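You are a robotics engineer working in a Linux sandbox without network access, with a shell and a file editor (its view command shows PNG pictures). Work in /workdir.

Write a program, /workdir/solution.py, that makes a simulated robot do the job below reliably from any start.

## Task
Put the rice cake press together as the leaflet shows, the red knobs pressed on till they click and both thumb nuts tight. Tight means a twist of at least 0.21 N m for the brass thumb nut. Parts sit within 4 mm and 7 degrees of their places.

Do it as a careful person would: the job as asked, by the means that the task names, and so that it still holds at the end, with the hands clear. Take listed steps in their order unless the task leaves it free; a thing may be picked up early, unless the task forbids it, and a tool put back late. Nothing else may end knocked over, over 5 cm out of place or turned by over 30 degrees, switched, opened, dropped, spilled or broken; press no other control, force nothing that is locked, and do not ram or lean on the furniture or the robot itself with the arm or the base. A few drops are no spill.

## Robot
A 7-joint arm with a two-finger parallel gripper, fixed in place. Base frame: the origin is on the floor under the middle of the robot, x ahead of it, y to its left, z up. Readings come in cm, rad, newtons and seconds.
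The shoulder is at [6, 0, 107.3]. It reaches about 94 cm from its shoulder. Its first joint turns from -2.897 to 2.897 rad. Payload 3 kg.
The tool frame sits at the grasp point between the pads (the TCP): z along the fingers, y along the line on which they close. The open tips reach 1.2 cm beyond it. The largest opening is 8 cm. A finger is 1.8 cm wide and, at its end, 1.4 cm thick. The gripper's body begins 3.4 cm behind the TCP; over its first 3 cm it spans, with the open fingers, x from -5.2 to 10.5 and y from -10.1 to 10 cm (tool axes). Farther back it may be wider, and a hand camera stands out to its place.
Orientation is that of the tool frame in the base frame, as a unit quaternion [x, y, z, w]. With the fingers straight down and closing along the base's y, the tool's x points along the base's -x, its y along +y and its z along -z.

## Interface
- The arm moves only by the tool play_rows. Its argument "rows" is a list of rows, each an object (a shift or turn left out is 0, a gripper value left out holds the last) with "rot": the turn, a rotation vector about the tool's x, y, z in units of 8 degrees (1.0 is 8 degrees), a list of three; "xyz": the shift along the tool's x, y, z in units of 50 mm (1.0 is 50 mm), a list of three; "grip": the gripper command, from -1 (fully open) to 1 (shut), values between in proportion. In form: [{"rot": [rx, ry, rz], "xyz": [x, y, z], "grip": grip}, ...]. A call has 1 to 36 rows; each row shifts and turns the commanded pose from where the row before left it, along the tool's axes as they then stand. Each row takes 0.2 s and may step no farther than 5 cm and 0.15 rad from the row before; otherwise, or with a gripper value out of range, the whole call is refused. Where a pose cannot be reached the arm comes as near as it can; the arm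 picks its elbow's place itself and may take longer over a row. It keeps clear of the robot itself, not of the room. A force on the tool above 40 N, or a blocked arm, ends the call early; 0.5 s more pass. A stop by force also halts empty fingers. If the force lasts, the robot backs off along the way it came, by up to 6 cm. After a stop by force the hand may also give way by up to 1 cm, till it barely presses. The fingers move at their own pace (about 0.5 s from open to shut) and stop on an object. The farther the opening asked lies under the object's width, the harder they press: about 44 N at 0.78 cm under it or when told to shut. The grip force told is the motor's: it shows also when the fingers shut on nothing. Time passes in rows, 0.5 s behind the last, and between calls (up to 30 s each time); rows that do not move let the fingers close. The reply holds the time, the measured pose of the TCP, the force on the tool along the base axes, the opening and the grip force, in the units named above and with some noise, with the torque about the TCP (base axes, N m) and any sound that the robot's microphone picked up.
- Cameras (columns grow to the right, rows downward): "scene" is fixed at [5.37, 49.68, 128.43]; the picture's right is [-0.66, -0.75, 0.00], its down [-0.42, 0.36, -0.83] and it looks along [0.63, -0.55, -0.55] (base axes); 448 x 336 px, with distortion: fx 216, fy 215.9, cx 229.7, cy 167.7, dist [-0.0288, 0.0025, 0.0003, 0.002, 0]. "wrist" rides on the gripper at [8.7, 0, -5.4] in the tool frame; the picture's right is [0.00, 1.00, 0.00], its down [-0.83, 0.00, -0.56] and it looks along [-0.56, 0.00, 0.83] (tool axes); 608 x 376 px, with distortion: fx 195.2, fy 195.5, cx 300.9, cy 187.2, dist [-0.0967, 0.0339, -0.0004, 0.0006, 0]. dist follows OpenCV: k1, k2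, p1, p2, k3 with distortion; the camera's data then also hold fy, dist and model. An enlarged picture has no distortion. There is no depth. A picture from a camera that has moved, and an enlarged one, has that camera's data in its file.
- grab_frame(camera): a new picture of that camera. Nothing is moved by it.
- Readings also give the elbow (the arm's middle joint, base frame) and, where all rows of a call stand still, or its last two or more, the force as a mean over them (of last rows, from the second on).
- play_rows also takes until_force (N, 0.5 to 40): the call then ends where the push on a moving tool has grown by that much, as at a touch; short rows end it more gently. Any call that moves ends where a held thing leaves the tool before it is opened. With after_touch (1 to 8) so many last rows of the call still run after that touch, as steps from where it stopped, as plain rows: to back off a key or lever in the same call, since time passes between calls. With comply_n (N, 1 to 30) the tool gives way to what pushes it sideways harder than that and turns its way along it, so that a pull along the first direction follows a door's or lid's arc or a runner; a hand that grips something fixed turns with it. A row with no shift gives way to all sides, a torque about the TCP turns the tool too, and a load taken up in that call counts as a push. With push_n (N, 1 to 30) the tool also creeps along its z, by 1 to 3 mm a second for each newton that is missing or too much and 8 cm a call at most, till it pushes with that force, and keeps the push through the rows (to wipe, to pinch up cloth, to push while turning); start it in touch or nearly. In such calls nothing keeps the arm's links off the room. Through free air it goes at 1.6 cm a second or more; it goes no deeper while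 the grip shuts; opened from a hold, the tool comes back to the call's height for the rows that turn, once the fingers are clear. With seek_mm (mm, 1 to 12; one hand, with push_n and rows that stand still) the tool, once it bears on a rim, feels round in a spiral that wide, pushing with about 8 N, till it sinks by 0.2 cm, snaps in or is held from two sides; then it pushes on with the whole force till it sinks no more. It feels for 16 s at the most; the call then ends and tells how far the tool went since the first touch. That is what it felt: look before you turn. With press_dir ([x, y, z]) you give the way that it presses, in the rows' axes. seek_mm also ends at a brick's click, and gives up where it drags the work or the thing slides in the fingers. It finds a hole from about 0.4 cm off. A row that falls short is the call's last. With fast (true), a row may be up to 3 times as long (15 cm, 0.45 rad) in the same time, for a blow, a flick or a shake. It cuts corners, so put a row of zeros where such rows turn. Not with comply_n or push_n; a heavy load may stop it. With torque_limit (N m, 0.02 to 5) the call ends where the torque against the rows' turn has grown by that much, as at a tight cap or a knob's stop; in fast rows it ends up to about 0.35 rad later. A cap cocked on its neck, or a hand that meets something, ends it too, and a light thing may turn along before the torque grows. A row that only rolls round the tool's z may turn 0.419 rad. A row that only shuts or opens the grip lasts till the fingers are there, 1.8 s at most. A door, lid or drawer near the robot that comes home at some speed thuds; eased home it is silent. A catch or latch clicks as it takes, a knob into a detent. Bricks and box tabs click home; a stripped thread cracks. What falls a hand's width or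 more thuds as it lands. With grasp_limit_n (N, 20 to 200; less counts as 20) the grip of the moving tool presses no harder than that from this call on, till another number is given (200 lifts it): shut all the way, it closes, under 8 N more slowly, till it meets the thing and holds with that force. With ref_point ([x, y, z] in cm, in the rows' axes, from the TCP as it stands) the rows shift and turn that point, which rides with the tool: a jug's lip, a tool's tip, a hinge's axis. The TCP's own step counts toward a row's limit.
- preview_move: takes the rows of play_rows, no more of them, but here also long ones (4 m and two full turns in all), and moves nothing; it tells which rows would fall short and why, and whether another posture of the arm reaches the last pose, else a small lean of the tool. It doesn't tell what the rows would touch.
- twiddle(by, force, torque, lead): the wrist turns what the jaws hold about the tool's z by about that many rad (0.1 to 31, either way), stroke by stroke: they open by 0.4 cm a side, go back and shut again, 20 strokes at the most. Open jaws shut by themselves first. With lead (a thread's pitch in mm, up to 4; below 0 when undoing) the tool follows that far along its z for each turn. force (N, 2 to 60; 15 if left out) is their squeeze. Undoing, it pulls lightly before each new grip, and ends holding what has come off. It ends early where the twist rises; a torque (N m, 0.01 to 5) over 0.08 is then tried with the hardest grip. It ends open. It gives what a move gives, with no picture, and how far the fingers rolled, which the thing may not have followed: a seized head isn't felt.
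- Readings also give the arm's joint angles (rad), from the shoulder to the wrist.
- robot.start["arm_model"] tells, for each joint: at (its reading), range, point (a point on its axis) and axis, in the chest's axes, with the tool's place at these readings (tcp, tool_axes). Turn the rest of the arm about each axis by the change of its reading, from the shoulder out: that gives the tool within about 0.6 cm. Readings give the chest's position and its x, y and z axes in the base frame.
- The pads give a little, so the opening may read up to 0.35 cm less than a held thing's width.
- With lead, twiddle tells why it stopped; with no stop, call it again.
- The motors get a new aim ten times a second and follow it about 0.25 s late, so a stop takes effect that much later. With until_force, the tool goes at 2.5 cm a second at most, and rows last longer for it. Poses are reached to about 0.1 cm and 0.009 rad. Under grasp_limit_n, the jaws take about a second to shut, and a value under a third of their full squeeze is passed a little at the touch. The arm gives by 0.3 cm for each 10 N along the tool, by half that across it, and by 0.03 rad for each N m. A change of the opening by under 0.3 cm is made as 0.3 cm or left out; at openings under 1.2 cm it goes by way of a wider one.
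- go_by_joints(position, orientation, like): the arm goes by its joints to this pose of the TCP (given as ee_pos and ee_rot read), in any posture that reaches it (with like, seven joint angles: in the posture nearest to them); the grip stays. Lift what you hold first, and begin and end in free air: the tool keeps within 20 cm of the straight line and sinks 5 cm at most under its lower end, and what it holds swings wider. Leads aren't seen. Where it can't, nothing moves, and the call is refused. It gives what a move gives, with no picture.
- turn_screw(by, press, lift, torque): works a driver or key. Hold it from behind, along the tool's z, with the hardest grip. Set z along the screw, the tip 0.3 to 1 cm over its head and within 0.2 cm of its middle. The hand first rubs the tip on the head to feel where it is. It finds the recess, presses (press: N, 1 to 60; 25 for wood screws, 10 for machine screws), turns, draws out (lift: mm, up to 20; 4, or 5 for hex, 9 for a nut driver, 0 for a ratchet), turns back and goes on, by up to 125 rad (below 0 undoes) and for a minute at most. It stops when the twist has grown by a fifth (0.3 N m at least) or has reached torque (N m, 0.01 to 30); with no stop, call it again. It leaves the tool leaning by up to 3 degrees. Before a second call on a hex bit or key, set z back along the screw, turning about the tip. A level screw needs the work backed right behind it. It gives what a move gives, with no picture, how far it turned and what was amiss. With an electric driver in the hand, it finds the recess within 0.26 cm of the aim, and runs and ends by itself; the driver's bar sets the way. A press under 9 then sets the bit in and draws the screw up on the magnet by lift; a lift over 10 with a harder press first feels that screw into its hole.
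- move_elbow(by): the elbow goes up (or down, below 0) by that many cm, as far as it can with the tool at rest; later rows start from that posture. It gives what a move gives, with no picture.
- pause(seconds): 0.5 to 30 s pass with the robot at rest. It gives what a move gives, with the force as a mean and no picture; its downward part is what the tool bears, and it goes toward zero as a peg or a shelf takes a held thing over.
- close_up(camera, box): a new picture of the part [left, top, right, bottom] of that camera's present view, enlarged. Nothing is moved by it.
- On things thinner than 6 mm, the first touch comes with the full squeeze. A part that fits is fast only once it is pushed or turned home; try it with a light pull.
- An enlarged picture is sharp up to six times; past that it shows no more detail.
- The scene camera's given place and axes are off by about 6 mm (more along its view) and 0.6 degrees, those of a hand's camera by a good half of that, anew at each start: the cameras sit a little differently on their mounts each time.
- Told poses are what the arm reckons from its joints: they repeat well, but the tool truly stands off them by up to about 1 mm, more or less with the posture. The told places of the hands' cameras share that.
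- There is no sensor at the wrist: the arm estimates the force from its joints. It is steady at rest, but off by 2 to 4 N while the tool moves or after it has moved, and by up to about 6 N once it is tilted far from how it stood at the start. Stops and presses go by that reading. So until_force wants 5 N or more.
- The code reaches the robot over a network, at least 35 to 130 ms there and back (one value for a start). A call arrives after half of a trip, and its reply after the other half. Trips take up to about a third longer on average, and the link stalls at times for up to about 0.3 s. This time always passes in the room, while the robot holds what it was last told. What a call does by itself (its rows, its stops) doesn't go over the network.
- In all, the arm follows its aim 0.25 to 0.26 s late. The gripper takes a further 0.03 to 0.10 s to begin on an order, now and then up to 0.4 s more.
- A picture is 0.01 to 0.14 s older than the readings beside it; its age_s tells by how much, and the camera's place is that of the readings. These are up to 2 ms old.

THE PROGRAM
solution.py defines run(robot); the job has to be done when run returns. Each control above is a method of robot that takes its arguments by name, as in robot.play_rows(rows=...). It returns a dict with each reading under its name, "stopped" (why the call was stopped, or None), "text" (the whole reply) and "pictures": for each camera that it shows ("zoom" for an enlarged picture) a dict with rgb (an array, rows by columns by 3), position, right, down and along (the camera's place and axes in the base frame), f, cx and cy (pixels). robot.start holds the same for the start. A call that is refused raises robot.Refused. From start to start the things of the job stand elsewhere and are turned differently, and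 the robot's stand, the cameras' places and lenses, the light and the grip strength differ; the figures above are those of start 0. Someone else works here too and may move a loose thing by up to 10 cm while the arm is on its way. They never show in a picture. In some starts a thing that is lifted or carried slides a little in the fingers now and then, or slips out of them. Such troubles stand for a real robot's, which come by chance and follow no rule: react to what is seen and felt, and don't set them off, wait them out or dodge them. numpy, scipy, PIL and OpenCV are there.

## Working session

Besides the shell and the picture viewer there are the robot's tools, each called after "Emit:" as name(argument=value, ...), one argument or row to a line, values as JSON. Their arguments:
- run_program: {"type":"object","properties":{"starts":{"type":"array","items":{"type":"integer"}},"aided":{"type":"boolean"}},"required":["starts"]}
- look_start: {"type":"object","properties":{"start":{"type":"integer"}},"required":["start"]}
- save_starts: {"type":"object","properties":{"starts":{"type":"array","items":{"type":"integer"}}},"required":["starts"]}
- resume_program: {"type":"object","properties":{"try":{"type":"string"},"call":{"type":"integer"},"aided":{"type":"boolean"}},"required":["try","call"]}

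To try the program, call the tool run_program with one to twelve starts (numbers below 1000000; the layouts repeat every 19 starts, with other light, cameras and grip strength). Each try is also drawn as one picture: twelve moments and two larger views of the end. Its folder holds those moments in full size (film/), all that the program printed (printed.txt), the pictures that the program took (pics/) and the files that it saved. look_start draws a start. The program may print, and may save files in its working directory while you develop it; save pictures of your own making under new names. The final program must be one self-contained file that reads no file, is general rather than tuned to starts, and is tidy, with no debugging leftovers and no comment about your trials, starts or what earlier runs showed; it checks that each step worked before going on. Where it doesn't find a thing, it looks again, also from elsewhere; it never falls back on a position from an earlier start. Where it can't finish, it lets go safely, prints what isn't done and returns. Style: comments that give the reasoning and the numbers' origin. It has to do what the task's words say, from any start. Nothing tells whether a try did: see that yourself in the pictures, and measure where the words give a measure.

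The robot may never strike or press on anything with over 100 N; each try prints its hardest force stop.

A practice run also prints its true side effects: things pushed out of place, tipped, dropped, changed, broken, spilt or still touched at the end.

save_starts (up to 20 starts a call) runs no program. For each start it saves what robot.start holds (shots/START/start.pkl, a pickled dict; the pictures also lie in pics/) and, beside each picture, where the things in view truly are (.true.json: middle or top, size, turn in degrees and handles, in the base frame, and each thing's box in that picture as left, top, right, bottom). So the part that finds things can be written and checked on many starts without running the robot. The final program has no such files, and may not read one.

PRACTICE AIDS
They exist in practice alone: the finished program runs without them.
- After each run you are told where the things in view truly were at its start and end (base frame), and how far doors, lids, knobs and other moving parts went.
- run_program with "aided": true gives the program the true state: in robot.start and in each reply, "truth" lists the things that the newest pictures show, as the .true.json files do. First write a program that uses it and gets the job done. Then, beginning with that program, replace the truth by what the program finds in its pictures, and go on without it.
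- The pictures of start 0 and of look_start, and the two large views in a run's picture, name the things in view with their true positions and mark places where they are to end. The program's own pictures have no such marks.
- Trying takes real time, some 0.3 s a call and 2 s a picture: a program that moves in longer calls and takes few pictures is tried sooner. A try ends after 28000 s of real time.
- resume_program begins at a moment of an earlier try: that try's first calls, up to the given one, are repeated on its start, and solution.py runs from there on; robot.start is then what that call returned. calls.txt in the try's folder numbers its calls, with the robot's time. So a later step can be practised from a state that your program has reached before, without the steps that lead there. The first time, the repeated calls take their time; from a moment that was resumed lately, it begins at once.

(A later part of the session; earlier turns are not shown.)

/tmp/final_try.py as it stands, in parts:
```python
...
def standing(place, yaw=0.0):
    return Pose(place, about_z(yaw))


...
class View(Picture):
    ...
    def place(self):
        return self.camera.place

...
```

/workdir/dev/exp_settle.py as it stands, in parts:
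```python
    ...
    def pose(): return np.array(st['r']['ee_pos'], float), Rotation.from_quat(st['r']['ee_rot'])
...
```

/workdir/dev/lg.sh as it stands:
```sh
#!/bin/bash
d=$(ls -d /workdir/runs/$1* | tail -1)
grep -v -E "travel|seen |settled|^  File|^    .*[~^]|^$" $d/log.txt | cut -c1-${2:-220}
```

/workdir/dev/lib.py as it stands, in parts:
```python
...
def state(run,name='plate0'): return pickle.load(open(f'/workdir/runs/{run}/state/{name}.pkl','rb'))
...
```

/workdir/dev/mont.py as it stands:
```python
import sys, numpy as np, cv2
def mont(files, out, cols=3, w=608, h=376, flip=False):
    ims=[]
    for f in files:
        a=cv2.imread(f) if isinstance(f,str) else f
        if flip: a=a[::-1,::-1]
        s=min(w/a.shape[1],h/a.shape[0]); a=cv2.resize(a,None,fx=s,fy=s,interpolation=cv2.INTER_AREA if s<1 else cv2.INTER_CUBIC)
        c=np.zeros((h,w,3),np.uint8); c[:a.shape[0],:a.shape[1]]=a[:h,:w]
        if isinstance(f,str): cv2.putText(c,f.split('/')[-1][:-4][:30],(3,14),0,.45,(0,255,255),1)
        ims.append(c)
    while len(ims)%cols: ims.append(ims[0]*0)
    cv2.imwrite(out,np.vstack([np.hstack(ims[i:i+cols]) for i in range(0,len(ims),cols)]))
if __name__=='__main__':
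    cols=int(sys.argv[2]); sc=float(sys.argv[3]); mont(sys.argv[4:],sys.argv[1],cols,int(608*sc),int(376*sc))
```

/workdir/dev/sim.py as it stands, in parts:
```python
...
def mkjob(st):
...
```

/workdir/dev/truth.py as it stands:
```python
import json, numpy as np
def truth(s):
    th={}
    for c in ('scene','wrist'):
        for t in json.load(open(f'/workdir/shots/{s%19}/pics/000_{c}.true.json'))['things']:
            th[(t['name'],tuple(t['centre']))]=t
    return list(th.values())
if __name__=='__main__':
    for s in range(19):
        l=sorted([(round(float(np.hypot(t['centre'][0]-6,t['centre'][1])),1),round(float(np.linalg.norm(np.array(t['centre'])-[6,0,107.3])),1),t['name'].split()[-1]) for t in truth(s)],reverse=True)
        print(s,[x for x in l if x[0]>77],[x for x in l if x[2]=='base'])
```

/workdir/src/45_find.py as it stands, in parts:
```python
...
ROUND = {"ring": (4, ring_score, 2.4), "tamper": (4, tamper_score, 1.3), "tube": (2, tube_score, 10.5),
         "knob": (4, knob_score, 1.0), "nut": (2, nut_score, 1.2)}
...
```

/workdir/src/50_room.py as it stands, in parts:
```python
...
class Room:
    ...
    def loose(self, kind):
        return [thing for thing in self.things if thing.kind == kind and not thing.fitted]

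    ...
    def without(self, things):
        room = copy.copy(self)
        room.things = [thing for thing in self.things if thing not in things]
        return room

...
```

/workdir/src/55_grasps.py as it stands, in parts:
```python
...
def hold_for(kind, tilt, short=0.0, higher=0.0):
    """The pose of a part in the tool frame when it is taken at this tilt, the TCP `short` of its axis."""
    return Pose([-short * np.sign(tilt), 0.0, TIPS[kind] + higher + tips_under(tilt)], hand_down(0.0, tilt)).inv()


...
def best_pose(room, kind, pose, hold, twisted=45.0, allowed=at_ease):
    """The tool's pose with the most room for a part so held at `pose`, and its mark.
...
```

```bash
cd /workdir; sed -n 320,630p src/80_job.py
```

```text
            feature, foot = TARGETS[kind]
            found = scout.measure(feature, scout.base.pose * Pose([x, 0.0, foot]), tool.turn)
            seat = standing(at_height(found.place, seat.place[2]), tool.yaw)
        log("aim", kind, round(twist(tool)), round(tool.tilt))  #dbg
        self.hands.check_hold()
        arm.travel(self.tool_at(seat, STEPS[kind][1][0] + 1.5), rest=2)
        self.hands.check_hold()
        return seat

    def tool_at(self, seat, level):
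        """The tool's pose that has its load over a seat, with its foot `level` over the table."""
        return Pose(at_height(seat.place, TABLE + level), seat.turn) * self.arm.hold.inv()

    def slide(self, z):
        """Lowers the part along what it is on until the TCP is at `z`; returns what is left of the way.

        Rubbing can stop the arm too, so it goes on for as long as it gains ground.
        """
        arm = self.arm
        while arm.pose.place[2] - z > 0.12:
            before = arm.pose.place[2]
            arm.lower(z, 0.4 if before - z > 0.7 else 0.1, 10.0)
            if before - arm.pose.place[2] < 0.1:
                break
        return arm.pose.place[2] - z

    def level(self):
        """Turns the bar in the hand level about its higher end."""
        arm, bar = self.arm, self.arm.pose * self.arm.hold
        ends = bar.apply(POSTS)[:, 2]
        log("level", round(np.ptp(ends), 2), arm.reply["force"])  #dbg
        if np.ptp(ends) > 0.3:
            arm.move(standing(at_height(bar.place, ends.max()), bar.yaw) * arm.hold.inv(), 0.15, rest=1)

    def slide_bar(self, seat):
        """Takes a bar down its posts. If one end lags, the bar pivots between the pads and wedges at
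        about 4 degrees; it comes free when it is turned back."""
        home = seat.place[2] - TABLE
        for _ in range(6):
            self.slide(self.tool_at(seat, home + 0.4).place[2])
            left = self.slide(self.tool_at(seat, home - 0.05).place[2])
            log("home", self.arm.load.kind, round(left, 2), self.arm.reply["force"])  #dbg
            if left < 0.3:
                return
            for _ in range(2):
                self.hands.check_hold()
                self.level()

    def thread(self, seat, level):
        """Gets the part in the hand onto what it meets `level` over the table; returns whether it is on."""
        arm, kind = self.arm, self.arm.load.kind
        ends = POSTS if kind in SLABS else np.zeros((1, 3))

        def depth():
            return TABLE + level - (arm.pose * arm.hold).apply(ends)[:, 2].max()

        if depth() > 0.25:
            return True
        over = self.tool_at(seat, level + (0.35 if kind in SLABS else 0.2))
        if self.slide(over.place[2]) < 0.3:
            arm.settle(over, arm.hold.apply(ends), 0.06 if kind in SLABS else 0.03 if kind == "ring" else 0.045)
        arm.lower(self.tool_at(seat, level - (0.6 if kind in SLABS else 0.45)).place[2], 0.07)
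        if kind in SLABS:
            # An end that catches is not felt, since the bar pivots between the pads; but it is seen.
            self.hands.check_hold()
            for radius in (0.12, 0.2, 0.3):
                log("thread", kind, level, "depth", round(depth(), 2))  #dbg
                if depth() < 0.25:
                    log("STIR", radius)  #dbg
                    arm.stir(radius, 0.4)
                    self.hands.check_hold()
                else:  #dbg
                    break  #dbg
            if depth() > 0.25:
                self.level()
        elif depth() < 0.25:
            log("thread", kind, level, "depth", round(depth(), 2))  #dbg
            arm.push(8.0, 3, seek_mm=3.0)
            log("SOUGHT", kind, (seat.inv() * arm.pose * arm.hold).place, (seat.inv() * arm.pose * arm.hold).turn.as_rotvec(degrees=True), round(depth(), 2))  #dbg
        return depth() > 0.25

    def lower_home(self, seat):
        """Takes the part in the hand down its guide and lets go; a nut goes only as far as its thread."""
        arm, thing = self.arm, self.arm.load
        _, meets, home = STEPS[thing.kind]
        guided = all(self.thread(seat, level) for level in meets)
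        if guided and thing.kind in SLABS:
            self.slide_bar(seat)
        elif guided:
            # It goes down as far as the hand has room, and slides what is left.
            stops = [self.tool_at(seat, home + z) for z in np.arange(0.0, 4.0, 0.2)]
            stop = stops[int(np.argmax(self.room.without([thing]).gaps(stops, HAND) > 0.35))]
            self.slide(stop.place[2] + PLAY.get(thing.kind, 0.0) + 0.4)
            left = self.slide(stop.place[2] - 0.05)
            log("home", thing.kind, round(stop.place[2] - stops[0].place[2], 2), round(left, 2), arm.reply["force"])  #dbg
            if thing.kind == "knob":
                self.press()
            elif left > PLAY.get(thing.kind, 0.0) + 0.3:
                arm.push(8.0, 3, seek_mm=2.0)
                log("SOUGHT low", thing.kind, round(arm.pose.place[2] - stop.place[2], 2))  #dbg
        self.hands.let_go()

    def press(self):
        """Presses on the knob, harder step by step, until it clicks."""
        arm = self.arm
        for force in (10.0, 15.0, 20.0, 25.0, 30.0):
            if "snap" not in arm.heard:
                arm.push(force, 8)
                log("press", force, arm.pose.place[2], arm.reply["force"])  #dbg
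        arm.push(2.0, 5)
        if "snap" not in arm.heard:         # the push ends at 30 N; the arm stops by itself at 40
            arm.lower(arm.pose.place[2] - 1.3, 0.05, 34.0)
            arm.push(2.0, 5)

    def find_on_guide(self, thing, seat):
        """Looks for a part on its seat and above it, up to where it was let go; returns its pose or None."""
        arm, kind = self.arm, thing.kind
        highest = max(thing.pose.place[2] - seat.place[2], 0.0) + 0.6
        top = thing.pose.place[2] + height_of(kind)
        if flat_distance(arm.pose.place, seat.place) > 1.5 or arm.pose.place[2] > top + 3.0:
            over = seat.shifted((highest + height_of(kind) - TIPS[kind]) * UP)
            arm.travel(self.seat_grasp(thing, over), rest=2, opening=gape(kind))
        view = self.eye.between()
        seat = standing(seat.place, wrap(seat.yaw, arm.pose.yaw - 90, 180) if kind in SLABS else arm.pose.yaw)
        fits = [fit_upright(view, SEATED.get(kind, kind), seat.shifted(z * UP), -0.4, 0.9)
                for z in np.arange(0.0, highest, 1.2)]
        # A tube's wall fits at any height; so the lowest of the fits that are about as good is taken.
        pose, support = max(fits, key=lambda found: found[1] - 0.04 * found[0].place[2])
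        log("after", kind, (seat.inv() * pose).place, round(support, 2), (seat.inv() * pose).turn.as_rotvec(degrees=True)[1].round(1))  #dbg
        return pose if support > 0.3 else None

    def seat_grasp(self, thing, pose):
        """A grasp on a part that is at this pose on its guide."""
        room = self.room.without([thing])
        for tilt in tilts_for(thing.kind):
            tool, mark = best_pose(room, thing.kind, pose, hold_for(thing.kind, tilt), twist(self.arm.pose))
            if mark > 0:
                return tool
        raise Trouble(f"the hand has no room at the seat of the {thing.kind}")

    def bring_home(self, thing, seat):
        """Works a part down its guide, with a new grip each time, until it is seen on its seat."""
        arm, kind = self.arm, thing.kind
        for _ in range(4):
            if arm.load is not None:
                self.lower_home(seat)
            pose = self.find_on_guide(thing, seat)
            if pose is None:
                self.begun = None
                self.scout.lose(thing)
                raise Trouble(f"the {kind} is not seen on its seat")
            # The job allows 4 mm; the camera tells a height to 1.5 mm.
            if pose.place[2] - seat.place[2] < 0.25 + PLAY.get(kind, 0.0) and (kind != "knob" or "snap" in arm.heard):
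                thing.pose, self.begun = seat, None
                return
            log("REGRIP", kind)  #dbg
            thing.pose = pose
            if kind == "tube" and pose.place[2] < lowest(kind, seat).place[2]:
                pose = lowest(kind, seat, again=True)
            self.hands.close_on(thing, self.seat_grasp(thing, standing(pose.place, pose.yaw)))
            arm.rise(0.3, 0.1)
        raise Trouble(f"the {kind} sticks on its way down")

    def is_tight(self, tool):
        """Whether the nut between the jaws withstands the twist that is asked for.

        The pads pass on most just after they lie flat on two of its twelve sides, so they are turned by up
        to a twelfth of a turn. The reading is noisy and drifts with the joints' angles; so the same turn is
        made with open jaws first, and two readings in a row are averaged.
        """
        arm, steps = self.arm, np.arange(9)

        def readings(opening):
            arm.move(tool, rest=1)
            arm.settle(tool, within=0.05)
            arm.grip(opening)
            for _ in steps:
                arm.move(arm.pose.nudged(np.append(np.zeros(5), 0.06)), rest=2)
                yield arm.reply["moment"][2]

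        idle = np.polyval(np.polyfit(steps, list(readings(gape("nut"))), 1), steps)
        twists = [0.0]
        for reading, zero in zip(readings(0.0), idle):
            twists.append(reading - zero)
            if np.mean(twists[-2:]) > TIGHT:
                break
        arm.grip(gape("nut"))
        log("twist", round(twist(tool)), round(np.mean(twists[-2:]), 2), np.array(twists))  #dbg
        return np.mean(twists[-2:]) > TIGHT

    def screw(self, nut):
        """Turns down the nut, which is on its thread, until it is seen on the bar and felt to be tight."""
        arm = self.arm
        for _ in range(8):
            yaw = azimuth(nut.pose.place) + max(twist(arm.pose), TWIST[0] + 30.0)      # with room to turn on
            tool = standing(nut.pose.place, yaw) * hold_for("nut", 0).inv()
            if flat_distance(arm.pose.place, tool.place) > 0.5 or arm.pose.place[2] > tool.place[2] + 1.5:
                tool = best_pose(self.room.without([nut]), "nut", nut.pose, hold_for("nut", 0))[0]
                arm.travel(tool.shifted(3.0 * UP), rest=2, opening=gape("nut"))
            pose = self.find_on_guide(nut, nut.pose)
            if pose is None:
                raise Trouble("the nut is not seen on its post")
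            height = pose.place[2] - nut.pose.place[2]
            tool = tool.shifted(max(height, 0.0) * UP)
            arm.settle(tool, within=0.05)
            if height < 0.15 and arm.stalled and self.is_tight(tool):
                return
            arm.twiddle(by=31.0, force=15.0, torque=0.3, lead=LEAD)
        raise Trouble("the nut does not get tight")

    # ------------------------------------------------------------ the whole of it

    def begin(self, thing):
        """Takes up a part as begun if it is upright over the seat that is due, and low enough to be guided."""
        kind, x = self.todo[0]
        if (thing.kind == kind and flat_distance(thing.pose.place, self.seat(kind, x).place) < 0.8
                and thing.pose.axis(2)[2] > 0.95 and thing.pose.place[2] < TABLE + STEPS[kind][1][0] - 0.1):
            self.begun, thing.fitted, thing.fallen = thing, True, False
        return thing is self.begun

    def free_hand(self):
        """Gets the hand out and empty."""
        arm, thing = self.arm, self.arm.load
        if thing is None:
            arm.grip(min(arm.opening + 1.0, 8.0))
        else:
            thing.pose = arm.pose * arm.hold
            if self.begin(thing):           # pulling it back up could jam it
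                self.hands.let_go()
            elif not arm.holding():
                self.scout.lose(thing)
                arm.load = None
        arm.back_out()
        if arm.load is not None:
            self.hands.set_aside(self.room_for(thing.kind))

    def insist(self, action):
        """Does something; after each trouble anew, with an empty hand and a new look over the table."""
        for attempt in range(15):
            try:
                if attempt:
                    self.free_hand()
                    if self.scout.explored:
                        self.scout.survey()
                return action()
            except self.mishaps as trouble:
                print(f"Looking again, since {trouble}.")
                log("TROUBLE", trouble, self.arm.pose.place, self.arm.opening, "" if isinstance(trouble, Trouble) else traceback.format_exc())  #dbg
                last = trouble
        raise Trouble(last)

    def fit_part(self, kind, x):
        """Gets a part of this kind onto the seat at `x` along the base."""
        seat = self.seat(kind, x)
        if self.begun is None and not any(map(self.begin, self.room.loose(kind))):
            self.tidy(kind)
            self.fetch_early()
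            self.fetch(kind, x)
            seat, self.arm.heard = self.aim(kind, x), ""
            if not self.thread(seat, STEPS[kind][1][0]):
                raise Trouble(f"the {kind} did not go on")
            self.begun, self.arm.load.fitted = self.arm.load, True
        thing = self.begun
        self.bring_home(thing, seat)
        return thing

    def step(self, kind, x):
        thing = self.insist(lambda: self.fit_part(kind, x))
        if kind == "nut":
            # Tightening the second nut may settle the bar under the first, so that one is then tried again.
            earlier = [other for other in self.room.without([thing]).things if other.kind == kind and other.fitted]
            for nut in [thing, *earlier]:
                self.insist(lambda: self.screw(nut))
        self.arm.back_out(max(height_of(kind) - TIPS[kind] + 0.8, 2.0))

    def build(self):
        if not self.scout.explored:  #dbg
            self.insist(self.scout.explore)  #dbg
        self.insist(self.scout.explore)  #fin
        while self.todo:
            self.step(*self.todo[0])
            del self.todo[0]

    def withdraw(self):
        """Leaves the hand empty and clear of everything; after a finished job, in front of the press."""
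        arm = self.arm
        try:
            if self.todo:
                self.free_hand()
            else:
                front = self.scout.base.pose * standing([0.0, -16.0, 0.0], 90.0)
                arm.travel(self.scout.clear_of_all(self.eye.above(front.place, hand_down(front.yaw), 24.0)))
        except self.mishaps:
            if arm.load is not None:        # no free spot could be reached, so it is set on what is under it
                arm.follow(line(arm.pose, Pose(at_height(arm.pose.place, TABLE), arm.pose.turn), 0.4), until_force=7.0)
                self.hands.let_go()
        arm.back_out(8.0)


def run(robot):
    job = Job(robot)
    try:
        job.build()
        print("The press is put together: the knobs have clicked and both nuts are tight.")
    except job.mishaps as trouble:
        print(f"Giving up, since {trouble}. Not done: {', '.join(kind for kind, _ in job.todo)}.")
    job.withdraw()
```

```bash
cd /workdir; cat src/70_scout.py
```

```text
# ---------------------------------------------------------------- keeping track of the table

class Scout:
    """Finds the parts, and finds them again when they have been moved."""

    def __init__(self, robot, arm, eye, room):
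        self.robot, self.arm, self.eye, self.room = robot, arm, eye, room
        self.base = None
        self.explored = False
        self.surveys = 0
        self.bench = None                   # where the plate lay at first, with y away from the robot
        self.lost = {}                      # for each kind of part, the place where one was last seen or held

    def find_plate(self):
        """Looks for the green plate in the first pictures, then in a sweep round the robot."""
        def views():
            yield self.eye.view(self.robot.start["pictures"]["wrist"])
            scene = self.robot.start["pictures"]["scene"]
            yield View(scene, told_pose(scene), wood_colour(scene["rgb"]))
            for around in (20, -30, 70, -80, 120):
                self.arm.travel(Pose(at_height(SHOULDER + 50 * heading(around), 108), hand_down(around, -5)), rest=2)
                yield self.eye.whole()

        for view in views():
            guesses = slab_guesses(Plan([view], SHOULDER, TABLE + 1, 95, 0.3), "plate")
            if guesses:
                place = guesses[0].place
                return standing(place, wrap(guesses[0].yaw, azimuth(place) - 180, 180))
        raise Trouble("the green plate is nowhere to be seen")

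    def overview(self):
        """Pictures of the whole bench from 42 cm up, over the leaflet's top; each time from a little elsewhere."""
        shift = (0.0, 7.0, -7.0)[self.surveys % 3]
        self.surveys += 1
        turn = hand_down(self.bench.yaw + 180, -24)
        places = [self.bench.apply([x + shift, 5.0 - shift, 0.0]) for x in (-50, -28, -6, 16, 38)]
        if flat_distance(places[-1], self.arm.pose.place) < flat_distance(places[0], self.arm.pose.place):
            places.reverse()
        views = []
        for place in places:
            self.arm.travel(within_reach(self.eye.above(place, turn, 42.0), 2.0), rest=2)
            views.append(self.eye.part([114, 8, 494, 243]))     # all above the fingers, 44 degrees each way
        keep("overview", views)  #dbg
        return views

    def find_slab(self, views, plan, kind, known=()):
        """The pose of a flat part that lies on the table, or None."""
        guesses = [guess for guess in slab_guesses(plan, kind) if depth_in(self.room.table, guess.place) > 0]
        # Edges agree less until the camera is calibrated, and the top bar's are faint.
        least = 0.2 if self.eye.mount is Eye.TOLD or kind == "top bar" else 0.55
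        pose = best_fit(views, kind, [*guesses, *known], least)
        return None if pose is None else standing(pose.place, wrap(pose.yaw, self.bench.yaw - 90, 180))

    def map_table(self, views):
        """Notes the table, the base, the bars and the leaflet."""
        room = self.room
        plan = Plan(views, self.bench.place, TABLE + 1.1, 70, 0.15)
        room.table = find_table(plan)
        poses = {kind: self.find_slab(views, plan, kind) for kind in ("base", "plate", "press bar", "top bar")}
        if poses["base"] is None or poses["plate"] is None:
            raise Trouble("the base and the plate are not both to be seen")
        room.things = [Thing(kind, pose) for kind, pose in poses.items() if pose is not None]
        self.base = room.things[0]
        room.leaflet = find_leaflet(Plan(views, self.bench.place, TABLE, 75, 0.25), self.base.pose, room.table)
        log("leaflet", [(self.base.pose.inv().apply(p.place), round(p.yaw - self.base.pose.yaw), round(w)) for p, w in [room.leaflet] * (room.leaflet is not None)])  #dbg

    def calibrate(self, more_views):
        """The camera sits some millimetres off its told place; the parts have less than one of play."""
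        plate = self.room.loose("plate")[0]
        views = []
        # Turning the hand all round shows the camera's shift; two heights and tilts tell its lean
        # from that, and both ends of the plate its turn about the fingers.
        for x, twisted, tilt, height in ((13, 165, -10, 20), (-13, 120, -25, 30), (13, 70, 0, 24),
                                         (-13, 20, 5, 20), (13, -30, -25, 30), (-13, -75, -10, 24)):
            place = plate.pose.apply([x, 0.0, 1.0])
            self.arm.travel(self.clear_of_all(self.eye.above(place, hand_down(azimuth(place) + twisted, tilt), height)),
                            rest=2)
            views.append(self.eye.part([152, 0, 456, 188]))
        keep("cal", views)  #dbg
        mount, pose, support = calibrate(views, self.eye.mount, plate.pose)
        log("mount", (self.eye.TOLD.inv() * mount).place * 10, (self.eye.TOLD.inv() * mount).turn.as_rotvec() * 1e3, support)  #dbg
        if support < 0.6:
            raise Trouble("the pictures of the plate do not agree")
        self.eye.mount, plate.pose = mount, pose
        for view in more_views:
            view.camera = view.tool * mount

    def explore(self):
        self.bench = self.find_plate()
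        views = self.overview()
        self.map_table(views)
        self.calibrate(views)
        self.map_table(views)
        self.bench = self.room.loose("plate")[0].pose
        self.notice(views, 45.0)
        plan = Plan(views, self.bench.place, TABLE + 1.1, 70, 0.15)
        self.room.clutter = find_clutter(plan, self.note_litter(plan), self.room.table)
        self.explored = True
        log("found", [(t.kind, round(t.score, 2)) for t in self.room.things])  #dbg

    def survey(self):
        """Looks over the whole bench again, and closely at each part that is not seen where it was."""
        room = self.room
        views = self.overview()
        plan = Plan(views, self.bench.place, TABLE + 1.1, 70, 0.15)
        self.check_press(self.find_slab(views, plan, "base", [self.base.pose]))
        room.things = [thing for thing in room.things if not thing.fallen]      # they are sought anew
        before = {thing: thing.pose.place for kind in STEPS for thing in room.loose(kind)}
        for thing in before:
            thing.score = 0.0
        for kind in ("plate", "press bar", "top bar"):
            for thing in room.loose(kind):
                pose = self.find_slab(views, plan, kind, [thing.pose])
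                if pose is not None:
                    thing.pose, thing.score = pose, 1.0
        self.notice(views, 45.0)
        for thing in [thing for kind in STEPS for thing in room.loose(kind)]:
            if thing not in before or thing.score == 0 or flat_distance(thing.pose.place, before[thing]) > 1.0:
                self.inspect(thing)
        for kind in STEPS:
            self.hunt(kind, views)
        self.note_litter(plan)

    def note_litter(self, plan):
        """Notes where nothing should be set down: on strange things, whose places it returns, or so near
        the pictures' rim that the hand would reach out of them."""
        strange = find_strange(plan, np.vstack([thing.points() for thing in self.room.things]))
        rim = plan.seen & (ndimage.distance_transform_edt(plan.seen) * plan.step < 8.0)
        self.room.litter = np.vstack([strange, plan.points[::10, ::10][rim[::10, ::10]]])
        return strange

    def check_press(self, seen):
        """If the base seems to have moved, its posts decide; the parts on it hide much of its outline."""
        known = self.base.pose
        if seen is None or np.abs(seen.apply(POSTS) - known.apply(POSTS)).max() < 0.8:
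            return
        for pose in (known, seen):
            self.move_press(pose)
            try:
                return self.measure_posts(hand_down(wrap(pose.yaw, azimuth(pose.place) - 45, 180), -15))
            except Trouble:
                self.move_press(known)

    def hunt(self, kind, views):
        """Looks for the missing parts of a kind at the likeliest places, last where one was lost."""
        room, lost = self.room, self.lost.get(kind)

        def missing():
            return sum(thing.kind == kind for thing in room.things) < len(STEPS[kind][0])

        if missing():
            places = suspects(room, views, kind)
            if lost is not None:
                places.sort(key=lambda found: flat_distance(found[0].place, lost.place) / 100 - found[1])
            log("suspects", kind, [(p.place[:2].round(), round(p.yaw), round(s, 2)) for p, s in places])  #dbg
            for pose in [pose for pose, _ in places[:5]] + [lost] * (lost is not None):
                if missing():
                    room.things.append(Thing(kind, standing(at_height(pose.place, TABLE), pose.yaw)))
                    self.inspect(room.things[-1])
            if lost is not None and missing():
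                self.lost[kind] = lost

    def look_round(self, place, margin):
        """Enlarged pictures of a place from four sides, some 30 degrees from the upright."""
        views, yaw = [], azimuth(place) + 90
        for out, left in ((-1, -1), (1, -1), (1, 1), (-1, 1)):
            eye = place + 9.0 * (out * heading(yaw - 90) + left * heading(yaw))
            pose = self.eye.above(eye, hand_down(yaw, -20 - 10 * left), 17.0 + margin / 2)
            self.arm.travel(self.clear_of_all(pose), rest=2, opening=8.0)
            views.append(self.eye.on(place, margin))
        return views

    def inspect(self, thing):
        """Measures a loose part however it lies. Returns whether it is there; if not, it is struck off."""
        room, kind = self.room, thing.kind
        middle = middle_of(kind, thing.pose)
        views = self.look_round(middle, 20.0 if kind in SLABS else 4.0 + height_of(kind) / 2)
        keep("inspect " + kind, views)  #dbg
        others = [other for other in room.things if other.kind == kind and other is not thing]
        press = cKDTree(np.vstack([other.points() for other in room.things if other.fitted])[:, :2])
        on_press = press.query(thing.points()[:, :2])[0].min() < 2.0
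        for level in (0.0, 4.0, 8.0, 12.0)[:4 if on_press else 1]:
            floor = standing(at_height(middle, TABLE + level), bearing(thing.pose.axis(0)))
            pose, support = find_fallen(views, kind, floor, others)
            log("inspect", kind, middle.round(1), level, "->", middle_of(kind, pose), "lean", round(np.degrees(np.arccos(pose.axis(2)[2]))), round(support, 2))  #dbg
            if support > 0.57:              # stray lines can match half of an outline; a part shows more of it
                break
        else:
            self.lose(thing)
            return False
        thing.pose, thing.score = pose, support
        foot = TABLE + SLABS["holder"][2] * (kind == "tube" and pose.place[2] > TABLE + 0.6)
        thing.fallen = bool(pose.axis(2)[2] < 0.98 or thing.points()[:, 2].max() > foot + height_of(kind) + 0.45)
        if not thing.fallen:
            thing.pose = standing(at_height(middle_of(kind, pose), foot), bearing(pose.axis(0)))
        return True

    def lose(self, thing):
        self.room.things.remove(thing)
        self.lost[thing.kind] = thing.pose

    def clear_of_all(self, pose, away=UP):
        """The pose, raised and drawn in until the hand is within reach and 2 cm from everything."""
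        while self.arm.gaps([within_reach(pose, 1.0)])[0] < 2.0:
            pose = pose.shifted(away)
        return within_reach(pose, 1.0)

    def notice(self, views, half, middle=None):
        """Brings the loose round parts up to date with what these views show."""
        room = self.room
        for kind, (count, _, _) in ROUND.items():
            if sum(thing.kind == kind and thing.fitted for thing in room.things) == count:
                continue
            foot = TABLE + SLABS["holder"][2] * (kind == "tube")
            sights = []
            for view in views:
                def possible(top):
                    return depth_in(room.table, top) > -3 and not room.hides(top, view.place)

                centre = view.place if middle is None else middle
                for place, score in find_round(view, kind, foot, centre, half, possible):
                    slant = flat_distance(place, view.place) / (view.place[2] - foot)
                    sights.append((slant, Thing(kind, standing(place), score)))
            seen = []
            for _, thing in sorted(sights, key=lambda sight: sight[0]):         # the steepest view places it best
                if all(flat_distance(thing.pose.place, other.pose.place) > 2.0 for other in seen):
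                    seen.append(thing)
            log("seen", kind, [(self.bench.inv().apply(t.pose.place)[:2].round(), round(t.score, 2)) for t in seen])  #dbg
            self.merge(kind, seen, views)
        # The holder is known by the two tubes on its pegs.
        for a, b in itertools.combinations([thing.pose.place for thing in room.loose("tube")], 2):
            if abs(flat_distance(a, b) - 6.0) < 0.7:
                room.things = room.without(room.loose("holder")).things
                room.things.append(Thing("holder", standing(at_height((a + b) / 2, TABLE), bearing(b - a))))

    def merge(self, kind, seen, views):
        """Takes in new sightings. If the parts then are too many, those that these views miss have gone."""
        room = self.room
        unseen = [thing for thing in room.loose(kind) if thing is not self.arm.load]
        fallen = [middle_of(kind, thing.pose) for thing in unseen if thing.fallen]
        for new in seen:
            old = min(unseen, key=lambda thing: flat_distance(thing.pose.place, new.pose.place), default=None)
            if any(flat_distance(middle, new.pose.place) < 4.0 for middle in fallen):
                continue
            if old is not None and flat_distance(old.pose.place, new.pose.place) < 2.0:
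                old.pose, old.score = standing(at_height(new.pose.place, old.pose.place[2])), new.score
                unseen.remove(old)
            else:
                room.things.append(new)

        extra = sum(thing.kind == kind for thing in room.things) - ROUND[kind][0]
        missed = [thing for thing in unseen if not thing.fallen and any(view.shows(thing.pose.place) for view in views)]
        for thing in sorted(missed, key=lambda thing: thing.score)[:max(extra, 0)]:
            room.things.remove(thing)

    def locate(self, thing, grasp):
        """Looks at a loose part and its surroundings from over its grasp, and measures where it is."""
        kind, top = thing.kind, thing.pose.place + height_of(thing.kind) * UP
        if thing.fallen:
            if not self.inspect(thing):
                raise Trouble(f"the {kind} is not where it was")
            return
        if kind in SLABS:                   # a bar has to lie along the picture's long side
            pose = self.eye.above(top, hand_down(wrap(thing.pose.yaw + 90, azimuth(top) - 90, 180), -20), 28.0)
        else:
            pose = Pose(top + 18.0 * UP, hand_down(grasp.yaw, np.clip(grasp.tilt, -22, 0)))
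        self.arm.travel(self.clear_of_all(pose), rest=2, opening=8.0)
        view = self.eye.on(thing.points(), 11.0)
        keep("locate " + kind, [view])  #dbg
        self.notice([view], 16.0, top)
        if kind in SLABS:
            pose = self.find_slab([view], Plan([view], top, TABLE + 1.1, 30, 0.12), kind)
            if pose is None:
                raise Trouble(f"the {kind} is not where it was")
            thing.pose = pose
        if thing not in self.room.things:
            raise Trouble(f"the {kind} is not where it was")
        free = (0, 1, 5) if kind in SLABS else (0, 1)
        pose, support = fit([view], kind, thing.pose, free, shifts_in(X, Y, 0.6, 0.05))
        log("located", kind, pose.place, round(pose.yaw, 2), round(support, 2))  #dbg
        if support < (0.3 if kind in ("top bar", "tube") else 0.45):        # these two have faint edges
            self.lose(thing)
            raise Trouble(f"the {kind} is not where it was")
        thing.pose = pose

    def measure(self, feature, pose, turn, aside=np.zeros(3)):
        """Looks down on a feature of the press; returns where it is."""
        height = {"cup": 1.0, "pin": 7.4}.get(feature) or height_of(feature)
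        top = pose.place + height * UP
        # The picture ends 10 degrees behind the fingers' direction, so a hand that leans forward stands back.
        hand = Pose(top, turn)
        sight = UP - np.tan(np.radians(max(hand.tilt + 3.0, 0.0))) * heading(hand.yaw)
        self.arm.travel(self.clear_of_all(self.eye.above(top + aside + 12.0 * sight, turn, 0.0), sight), rest=2)
        view = self.eye.on(top, 3.6 if feature in ("cup", "ring") else 1.9)
        # A wide search may be drawn down a post's shank, so a narrow one is made as well.
        fits = [fit([view], feature, pose, (0, 1), shifts_in(X, Y, half, 0.04)) for half in (0.2, 0.5, 1.2)]
        found, support = max(fits, key=lambda found: found[1])
        log("measured", feature, found.place, (found.place - pose.place)[:2], round(support, 2), "from", (view.place - top).round(1))  #dbg
        if support < (0.3 if feature in ("cup", "ring") else 0.5):          # they are many-sided, so a circle fits less
            raise Trouble(f"a {feature} of the press is not where it was")
        return found

    def measure_posts(self, turn):
        """Places the base by the tips of its posts. The look goes past the side of a bar in the hand."""
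        base = self.base
        ends = sorted(POST_X, key=lambda x: flat_distance(base.pose.apply([x, 0, 0]), self.arm.pose.place))
        # The camera is 12 cm over the post and about 5.3 cm over the bar, whose side it passes by 1.4 cm.
        aside = -(self.arm.width / 2 + 1.4) * 12.0 / 5.3 * base.pose.axis(1) * (self.arm.load is not None)
        tips = {x: self.measure("post", base.pose * Pose([x, 0, 0]), turn, aside).place for x in ends}
        left, right = (tips[x] for x in POST_X)
        log("posts apart", round(flat_distance(left, right), 3))  #dbg
        if abs(flat_distance(left, right) - 2 * POST_X[1]) > 0.15:
            raise Trouble("the posts' places do not agree")
        self.move_press(standing((left + right) / 2, bearing(right - left)))

    def move_press(self, pose):
        """Notes a new pose of the base and of all that is fitted to it."""
        change = pose * self.base.pose.inv()
        for thing in self.room.things:
            if thing.fitted:
                thing.pose = change * thing.pose
```

```bash
cd /workdir; cat dev/sim.py dev/lib.py; cat dev/tail.py; dev/lg.sh 061_start49 200 | tail -80
```

```text
from lib import *
import lib
OUT=[]
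def lg(*a):
    if a[0] in ('EARLY','ASIDE for'): OUT.append(a[0].split()[0]+':'+str(a[1]))
    if a[0]=='travel': FL.append(a[-1])
lib.log=lg; lib.log_reply=lambda r:None; FL=[]
def mkjob(st):
    job=Job.__new__(Job); r=job.room=Room()
    for t in st['things']:
        th=Thing(t['kind'],None); th.__dict__.update(t); th.pose=UN(t['pose']); r.things.append(th)
    r.leaflet=(UN(st['leaflets'][0][0]),st['leaflets'][0][1]); r.clutter=st['clutter']; r.table=st['table']
    arm=job.arm=Arm.__new__(Arm); arm.room=r; arm.load=None; arm.opening=8; arm.pose=Pose(at_height(UN(st['bench']).place,105),hand_down(azimuth(UN(st['bench']).place)+45)); arm.heard=''; arm.reply={'joint angles':[0]*7}
    def travel(goal,rest=0,opening=None):
        arm.route(goal,arm.opening); arm.pose=goal
    arm.travel=travel; arm.lower=lambda z,*a,**k:setattr(arm,"pose",Pose(at_height(arm.pose.place,z),arm.pose.turn)) or 0; arm.grip=lambda o:setattr(arm,'opening',o)
    arm.rise=lambda by,step=1:setattr(arm,'pose',arm.pose.shifted(by*UP))
    sc=job.scout=Scout(None,arm,None,r); sc.bench=UN(st['bench']); sc.base=r.things[0]
    h=job.hands=Hands(arm,None,sc); h.check_hold=lambda:None
    def take(thing,choose):
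        g=choose(); thing.pose=standing(thing.pose.place,g.yaw); arm.pose=g; arm.load=thing; arm.hold=g.inv()*thing.pose; arm.opening=width_of(thing.kind)
        if abs(g.tilt)>20 or span(g)>70.5 or not at_ease(g): OUT.append('(%s t%d s%.1f tw%d h%.1f o%.1f)'%(thing.kind,round(g.tilt),span(g),twist(g),g.place[2]-tips_under(g.tilt)-73,flat_distance(g.place,thing.pose.place)))
        arm.rise(2)
    h.take=take
    return job
def sim(st):
    job=mkjob(st); arm=job.arm
    for k in STEPS:
        for x in STEPS[k][0]:
            try:
                job.fetch_early(); job.fetch(k,x)
                tool,mark=best_pose(job.room.without([arm.load]),k,lowest(k,job.seat(k,x)),arm.hold,twist(arm.pose))
                if mark<.1: OUT.append('[seat %s %.2f]'%(k,mark))
                if tool is None: raise Trouble('seat out of reach')
                arm.load.pose=job.seat(k,x); arm.load.fitted=True; arm.load=None; arm.pose=tool.shifted(3*UP)
            except Trouble as e:
                OUT.append('FAIL %s %s: %s %s'%(k,x,e,[(t.pose.place[:2].round(1),round(flat_distance(t.pose.place,SHOULDER),1)) for t in job.room.loose(k)])); return job
    return job
if __name__=='__main__':
    for s in map(int,sys.argv[1:]):
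        t0=time.time(); sim(pickle.load(open(f'/workdir/states/{s}.pkl','rb'))); print(s,' '.join(OUT),'%ds'%(time.time()-t0),flush=True); OUT.clear()
import glob, pickle, sys, os, json, time
sys.path.insert(0,'/workdir/dev')
from truth import truth
from mont import mont
log=lambda *a: print(*a)
for f in sorted(glob.glob('/workdir/src/*.py')): exec(compile(open(f).read(),f,'exec'),globals())
np.set_printoptions(suppress=True,linewidth=200,precision=3)
S=[0,1,3,4,5,7,8,9,11,14,15,18]
M0=Pose([8.66,0,-5.37],Rotation.from_matrix(np.array([[0,1,0],[-.827,0,-.5622],[-.5622,0,.827]]).T))
def survey(s): return pickle.load(open(f'/workdir/runs/010_start{s}/survey.pkl','rb'))
def frame(s):
    g=[t for t in truth(s) if 'green' in t['name']][0]; c=np.array(g['centre']); y=g['yaw']+90
    if heading(y)@c<0: y+=180
    return c,wrap(y)
def show(img): return (img*np.array([160,120,76])).clip(0,255).astype(np.uint8)[...,::-1].copy()
def mkview(p,r,mount,wood):
    t=told_pose(p)*M0.inv()
    if r is not None: t=Pose(r['ee_pos'],t.turn)
    return View(p,t*mount,wood,t)
def overlay(v,kind,pose,k=1):
    im=show(v.image); im=cv2.resize(im,None,fx=k,fy=k,interpolation=cv2.INTER_CUBIC); t=Trace(v,kind,pose)
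    for p in t.pixels: cv2.circle(im,tuple(np.round((p+.5)*k-.5).astype(int).tolist()),1,(255,0,255),-1)
    return im
def unslim(d):
    v=View.__new__(View); v.__dict__.update(d); v.image=d['image'].astype(np.float32)/80
    v.camera=Pose(d['camera'][0],Rotation.from_quat(d['camera'][1])); v.tool=Pose(d['tool'][0],Rotation.from_quat(d['tool'][1])); return v
def views(run,tag,i=0): return [unslim(d) for d in pickle.load(open(sorted(glob.glob(f'/workdir/runs/{run}/views/*{tag}*.pkl'))[i],'rb'))]
def UN(p): return Pose(p[0],Rotation.from_quat(p[1]))
def state(run,name='plate0'): return pickle.load(open(f'/workdir/runs/{run}/state/{name}.pkl','rb'))
def loadfit(f):
    v,kind,p0,p1,s=pickle.load(open(f,'rb')); return unslim(v),kind,UN(p0),UN(p1),s


# ================================================================ development only
import pickle, time, os, sys, traceback, json
np.set_printoptions(suppress=True, linewidth=250, precision=2)
DEV = dict(calls=0, t=0.0, n=0, f=None)

def log(*a):
    if DEV['f'] is None: DEV['f'] = open('log.txt', 'w')
    print('%4d %5.0f' % (DEV['calls'], DEV['t']), *a, file=DEV['f'], flush=True)

def log_reply(r):
    DEV['t'] = r['t']
    extra = {k: v for k, v in r.items() if k not in ('stopped', 'text', 't', 'ee_pos', 'ee_rot', 'force', 'moment', 'grip_width', 'finger_force', 'joint angles', 'elbow', "joints allow a turn about the tool's z of", 'chest position', 'chest axes', 'pictures', 'arm_model', 'truth', 'mean force')}
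    extra = {k: v for k, v in extra.items() if 'times; it has' not in k and not k.startswith('stopped in') and k != 'stops so far'}
    if r['stopped'] or extra: log('   !', (r['stopped'] or '')[:70], r['ee_pos'], r['force'], r['grip_width'], extra)

def tilt_of(p): return float(np.degrees(np.arcsin(p.axis(2) @ heading(p.yaw))))

def slim(v):
    w = View.__new__(View); w.__dict__.update(v.__dict__); w.image = np.clip(v.image * 80, 0, 255).astype(np.uint8); return w.__dict__ | dict(camera=(v.camera.place, v.camera.turn.as_quat()), tool=(v.tool.place, v.tool.turn.as_quat()))

def keep(tag, views):
    os.makedirs('views', exist_ok=True)
    pickle.dump([slim(v) for v in views], open('views/%04d_%s.pkl' % (DEV['calls'], tag.replace(' ', '_')), 'wb'))

_find_fallen = find_fallen
def find_fallen(views, kind, floor, others):
    out = _find_fallen(views, kind, floor, others); ims = []; os.makedirs('fits', exist_ok=True)
    for v in views:
        im = (v.image * np.array([160, 120, 76]) * .85).clip(0, 255).astype(np.uint8)[..., ::-1].copy()
        for p in Trace(v, 'fallen ' + kind, out[0]).pixels: cv2.circle(im, (int(round(p[0])), int(round(p[1]))), 1, (255, 0, 255), -1)
        ims.append(cv2.resize(im, (400, 248), interpolation=cv2.INTER_AREA))
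    cv2.imwrite('fits/%04d_inspect_%s_%d.jpg' % (DEV['calls'], kind.replace(' ', ''), floor.place[2] - TABLE), np.hstack(ims))
    return out

_fit = fit
def fit(views, kind, pose, free, *a, **k):
    out = _fit(views, kind, pose, free, *a, **k)
    if len(a) < 2 and 'reaches' not in k:
        os.makedirs('fits', exist_ok=True); v = views[0]
        im = (v.image * np.array([160, 120, 76]) * .85).clip(0, 255).astype(np.uint8)[..., ::-1].copy()
        for p in Trace(v, kind, out[0]).pixels: cv2.circle(im, (int(round(p[0])), int(round(p[1]))), 1, (255, 0, 255), -1)
        name = 'fits/%04d_%s_%s' % (DEV['calls'], sys._getframe(1).f_code.co_name, kind.replace(' ', ''))
        cv2.imwrite(name + '.jpg', im)
        pickle.dump((slim(v), kind, (pose.place, pose.turn.as_quat()), (out[0].place, out[0].turn.as_quat()), out[1]), open(name + '.pkl', 'wb'))
    return out

class Counted:
    def __init__(s, r): s.r = r; s.start = r.start; s.Refused = r.Refused
    def __getattr__(s, name):
        f = getattr(s.r, name)
        def g(**k):
            DEV['calls'] += 1
            return f(**k)
        return g

def P(p): return None if p is None else (p.place, p.turn.as_quat())
def UN(p): return None if p is None else Pose(p[0], Rotation.from_quat(p[1]))
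def save(job, name):
    r = job.room; os.makedirs('state', exist_ok=True)
    pickle.dump(dict(calls=DEV['calls'], things=[{**t.__dict__, 'pose': P(t.pose)} for t in r.things], leaflets=[(P(p), w) for p, w in [r.leaflet] * (r.leaflet is not None)], clutter=r.clutter, table=r.table,
                     mount=P(job.eye.mount), wood=job.eye.wood, lens=job.eye.lens, bench=P(job.scout.bench)), open('state/%s.pkl' % name, 'wb'))
    log('=====', name)

def load(robot, path):
    d = pickle.load(open(path, 'rb')); DEV['calls'] = d['calls']
    robot.start = dict(robot.start, pictures=dict(wrist=d['lens']))
    job = Job(robot); r = job.room
    for t in d['things']:
        th = Thing(t['kind'], None); th.__dict__.update(t); th.pose = UN(t['pose']); r.things.append(th)
    r.leaflet = [(UN(p), w) for p, w in d['leaflets']][0]; r.clutter = d['clutter']; r.table = d['table']
    job.eye.mount = UN(d['mount']); job.eye.wood = d['wood']; job.scout.bench = UN(d['bench']); job.scout.base = [t for t in r.things if t.kind == 'base'][0]
    job.scout.explored = True; job.scout.surveys = 1; del job.todo[:NAMES.index(os.path.basename(path)[:-4])]
    return job

_Job, _run, _step = Job, run, Job.step
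NAMES = [k.replace(' ', '') + str(i) for k in STEPS for i, x in enumerate(STEPS[k][0])]
class Until(BaseException): pass
def step(job, k, x):
    name = NAMES[-len(job.todo)]; save(job, name)
    if UNTIL == name: raise Until()
    _step(job, k, x)
    if len(job.todo) == 1: log('DONE')
Job.step = step
def run(robot):
    global Job
    robot = Counted(robot); t0 = time.time()
    try:
        if RESUME:
            job = load(robot, RESUME); Job = lambda r: job
        _run(robot)
    except Until: pass
    except Exception as e:
        log(traceback.format_exc()); print('FAILED', repr(e))
    log('real', round(time.time() - t0), 'cpu', round(time.process_time()))
 124   220 home ring 0.0 0.09 [-0.3, 1.5, 2.0]
 126   222 after ring [ 0.    0.01 -0.01] 0.81 0.0
 127   223 ===== ring3
 127   223 CLEAR ring ring [28.41 83.76 73.  ]
 130   238 located ring [28.37 83.78 73.  ] 0.0 1.0
 130   238 grasp ring 195 -22 71.7
 132   243 last look [0.41 0.39 0.  ] 0.0
 132   243 TROUBLE the ring has moved [28.3  82.63 77.39] 6.01 
 145   265 slab base [0.87]
 145   265 slab press bar [0.79, 0.79]
 145   265 slab top bar [0.77, 0.77]
 153   285 inspect ring [33.  86.8 74.2] 0.0 -> [32.96 86.81 74.16] lean 1 0.95
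 153   285 CLEAR ring None None
 153   285 TROUBLE the hand cannot get at the ring [16.29 75.6  84.72] 8.0 
 165   330 slab base [0.79]
 165   330 slab press bar [0.7, 0.72]
 165   330 slab top bar [0.89, 0.89]
 165   330 CLEAR ring None None
 165   330 TROUBLE the hand cannot get at the ring [ 73.09  40.75 106.48] 8.0 
 177   374 slab base [0.91]
 177   374 slab press bar [0.77, 0.77]
 177   374 slab top bar [0.84, 0.84]
 177   374 CLEAR ring None None
 177   374 TROUBLE the hand cannot get at the ring [  4.5   69.45 106.52] 8.0 
 189   418 slab base [0.88]
 189   418 slab press bar [0.76, 0.75]
 189   418 slab top bar [0.72, 0.72]
 189   418 CLEAR ring None None
 189   418 TROUBLE the hand cannot get at the ring [ 75.87  21.06 106.44] 8.0 
 201   462 slab base [0.8]
 201   462 slab press bar [0.7, 0.73]
 201   462 slab top bar [0.9, 0.9]
 201   462 CLEAR ring None None
 201   462 TROUBLE the hand cannot get at the ring [  3.62  69.25 106.42] 8.0 
 213   506 slab base [0.89]
 213   506 slab press bar [0.76, 0.76]
 213   506 slab top bar [0.87, 0.87]
 213   506 CLEAR ring None None
 213   506 TROUBLE the hand cannot get at the ring [ 74.5   30.98 106.47] 8.0 
 225   550 slab base [0.85]
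 225   550 slab press bar [0.81, 0.81]
 225   550 slab top bar [0.69, 0.69]
 225   550 CLEAR ring None None
 225   550 TROUBLE the hand cannot get at the ring [  5.52  68.94 106.52] 8.0 
 237   593 slab base [0.8]
 237   593 slab press bar [0.7, 0.73]
 237   593 slab top bar [0.91, 0.91]
 237   593 CLEAR ring None None
 237   593 TROUBLE the hand cannot get at the ring [ 73.02  40.71 106.47] 8.0 
 249   637 slab base [0.92]
 249   637 slab press bar [0.76, 0.76]
 249   637 slab top bar [0.86, 0.85]
 249   637 CLEAR ring None None
 249   637 TROUBLE the hand cannot get at the ring [  4.49  69.3  106.5 ] 8.0 
 261   681 slab base [0.88]
 261   681 slab press bar [0.77, 0.77]
 261   681 slab top bar [0.79, 0.79]
 261   681 CLEAR ring None None
 261   681 TROUBLE the hand cannot get at the ring [ 75.81  21.14 106.5 ] 8.0 
 273   726 slab base [0.79]
 273   726 slab press bar [0.72, 0.74]
 273   726 slab top bar [0.9, 0.9]
 273   726 CLEAR ring None None
 273   726 TROUBLE the hand cannot get at the ring [  3.59  69.21 106.5 ] 8.0 
 285   769 slab base [0.92]
 285   769 slab press bar [0.76, 0.76]
 285   769 slab top bar [0.83, 0.83]
 285   769 CLEAR ring None None
 285   769 TROUBLE the hand cannot get at the ring [ 74.47  30.98 106.43] 8.0 
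 297   813 slab base [0.88]
 297   813 slab press bar [0.77, 0.76]
 297   813 slab top bar [0.76, 0.76]
 297   813 CLEAR ring None None
 297   813 TROUBLE the hand cannot get at the ring [  5.55  68.99 106.52] 8.0 
 309   857 slab base [0.79]
 309   857 slab press bar [0.75, 0.78]
 309   857 slab top bar [0.91, 0.91]
 309   857 CLEAR ring None None
 309   857 TROUBLE the hand cannot get at the ring [ 73.16  40.8  106.5 ] 8.0 
 312   894 real 1546 cpu 597
```

```bash
cd /workdir/dev; cat > t49.py <<'E'
from sim import *
st=state('061_start49','ring3'); job=mkjob(st); room=job.room
ring=room.loose('ring')[0]; ring.pose=standing([32.96,86.81,73])
for t in room.things: print(t.kind,t.pose.place.round(1),t.fitted)
print(room.leaflet[0].place,room.leaflet[0].yaw,room.leaflet[1],len(room.clutter))
for name,r in (('all',room.without([ring])),('no tubes',room.without([ring]+room.loose('tube'))),('no loose',room.without([t for t in room.things if t.kind in ROUND])),('empty',room.without(room.things))):
  print(name)
  for tilt in (-30,-38,-45,-52):
    print(tilt,[round(best_pose(r,'ring',ring.pose,hold_for('ring',tilt,s,h),45,at_a_stretch)[1],2) for s in (1.1,1.6,2.0,2.3,2.6,3.0) for h in (0,-.4)])
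E
python3 t49.py
```

```text
base [51.2 59.9 73. ] True
plate [51.2 59.9 74.3] True
press bar [36.7 41.9 73. ] False
top bar [33.3 38.2 73. ] False
ring [48.5 62.  74.3] True
ring [43.2 66.2 74.3] True
ring [53.8 57.8 74.3] True
ring [33.  86.8 73. ] False
tamper [75.4 25.1 73. ] False
tamper [60.2 30.6 73. ] False
tamper [60.2 15.3 73. ] False
tamper [52.6 18.3 73. ] False
tube [27.2 68.8 74.2] False
tube [24.6 74.3 74.2] False
knob [65.4 40.9 73. ] False
knob [77.9 33.  73. ] False
knob [70.3 39.5 73. ] False
knob [69.8 28.8 73. ] False
nut [17.  53.7 73. ] False
nut [33.4 78.5 73. ] False
holder [25.9 71.5 73. ] False
[59.713 69.815 73.   ] -42.18599681934711 41.46913291361385 0
all
-30 [-9.0, -9.0, -9.0, -9.0, -9.0, -9.0, -9.0, -9.0, -9.0, -9.0, -9.0, -9.0]
-38 [-9.0, -9.0, -9.0, -9.0, -9.0, -9.0, -9.0, -9.0, -3.69, -3.98, -2.8, -3.37]
-45 [-9.0, -9.0, -9.0, -9.0, -9.0, -9.0, -3.49, -3.5, -3.19, -3.21, -2.79, -2.81]
-52 [-9.0, -9.0, -9.0, -9.0, -9.0, -9.0, -2.98, -3.06, -2.79, -2.78, -2.24, -2.4]
no tubes
-30 [-9.0, -9.0, -9.0, -9.0, -9.0, -9.0, -9.0, -9.0, -9.0, -9.0, -9.0, -9.0]
-38 [-9.0, -9.0, -9.0, -9.0, -9.0, -9.0, -9.0, -9.0, 0.7, -0.19, 1.5, 1.33]
-45 [-9.0, -9.0, -9.0, -9.0, -9.0, -9.0, 0.96, 0.18, 0.96, 0.56, 0.96, 0.56]
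-52 [-9.0, -9.0, -9.0, -9.0, -9.0, -9.0, 0.19, -0.21, 0.19, -0.21, 0.19, -0.21]
no loose
-30 [-9.0, -9.0, -9.0, -9.0, -9.0, -9.0, -9.0, -9.0, -9.0, -9.0, -9.0, -9.0]
-38 [-9.0, -9.0, -9.0, -9.0, -9.0, -9.0, -9.0, -9.0, 1.5, 1.22, 1.5, 1.33]
-45 [-9.0, -9.0, -9.0, -9.0, -9.0, -9.0, 0.96, 0.56, 0.96, 0.56, 0.96, 0.56]
-52 [-9.0, -9.0, -9.0, -9.0, -9.0, -9.0, 0.19, -0.21, 0.19, -0.21, 0.19, -0.21]
empty
-30 [-9.0, -9.0, -9.0, -9.0, -9.0, -9.0, -9.0, -9.0, -9.0, -9.0, -9.0, -9.0]
-38 [-9.0, -9.0, -9.0, -9.0, -9.0, -9.0, -9.0, -9.0, 1.5, 1.33, 1.5, 1.33]
-45 [-9.0, -9.0, -9.0, -9.0, -9.0, -9.0, 0.96, 0.56, 0.96, 0.56, 0.96, 0.56]
-52 [-9.0, -9.0, -9.0, -9.0, -9.0, -9.0, 0.19, -0.21, 0.19, -0.21, 0.19, -0.21]
```

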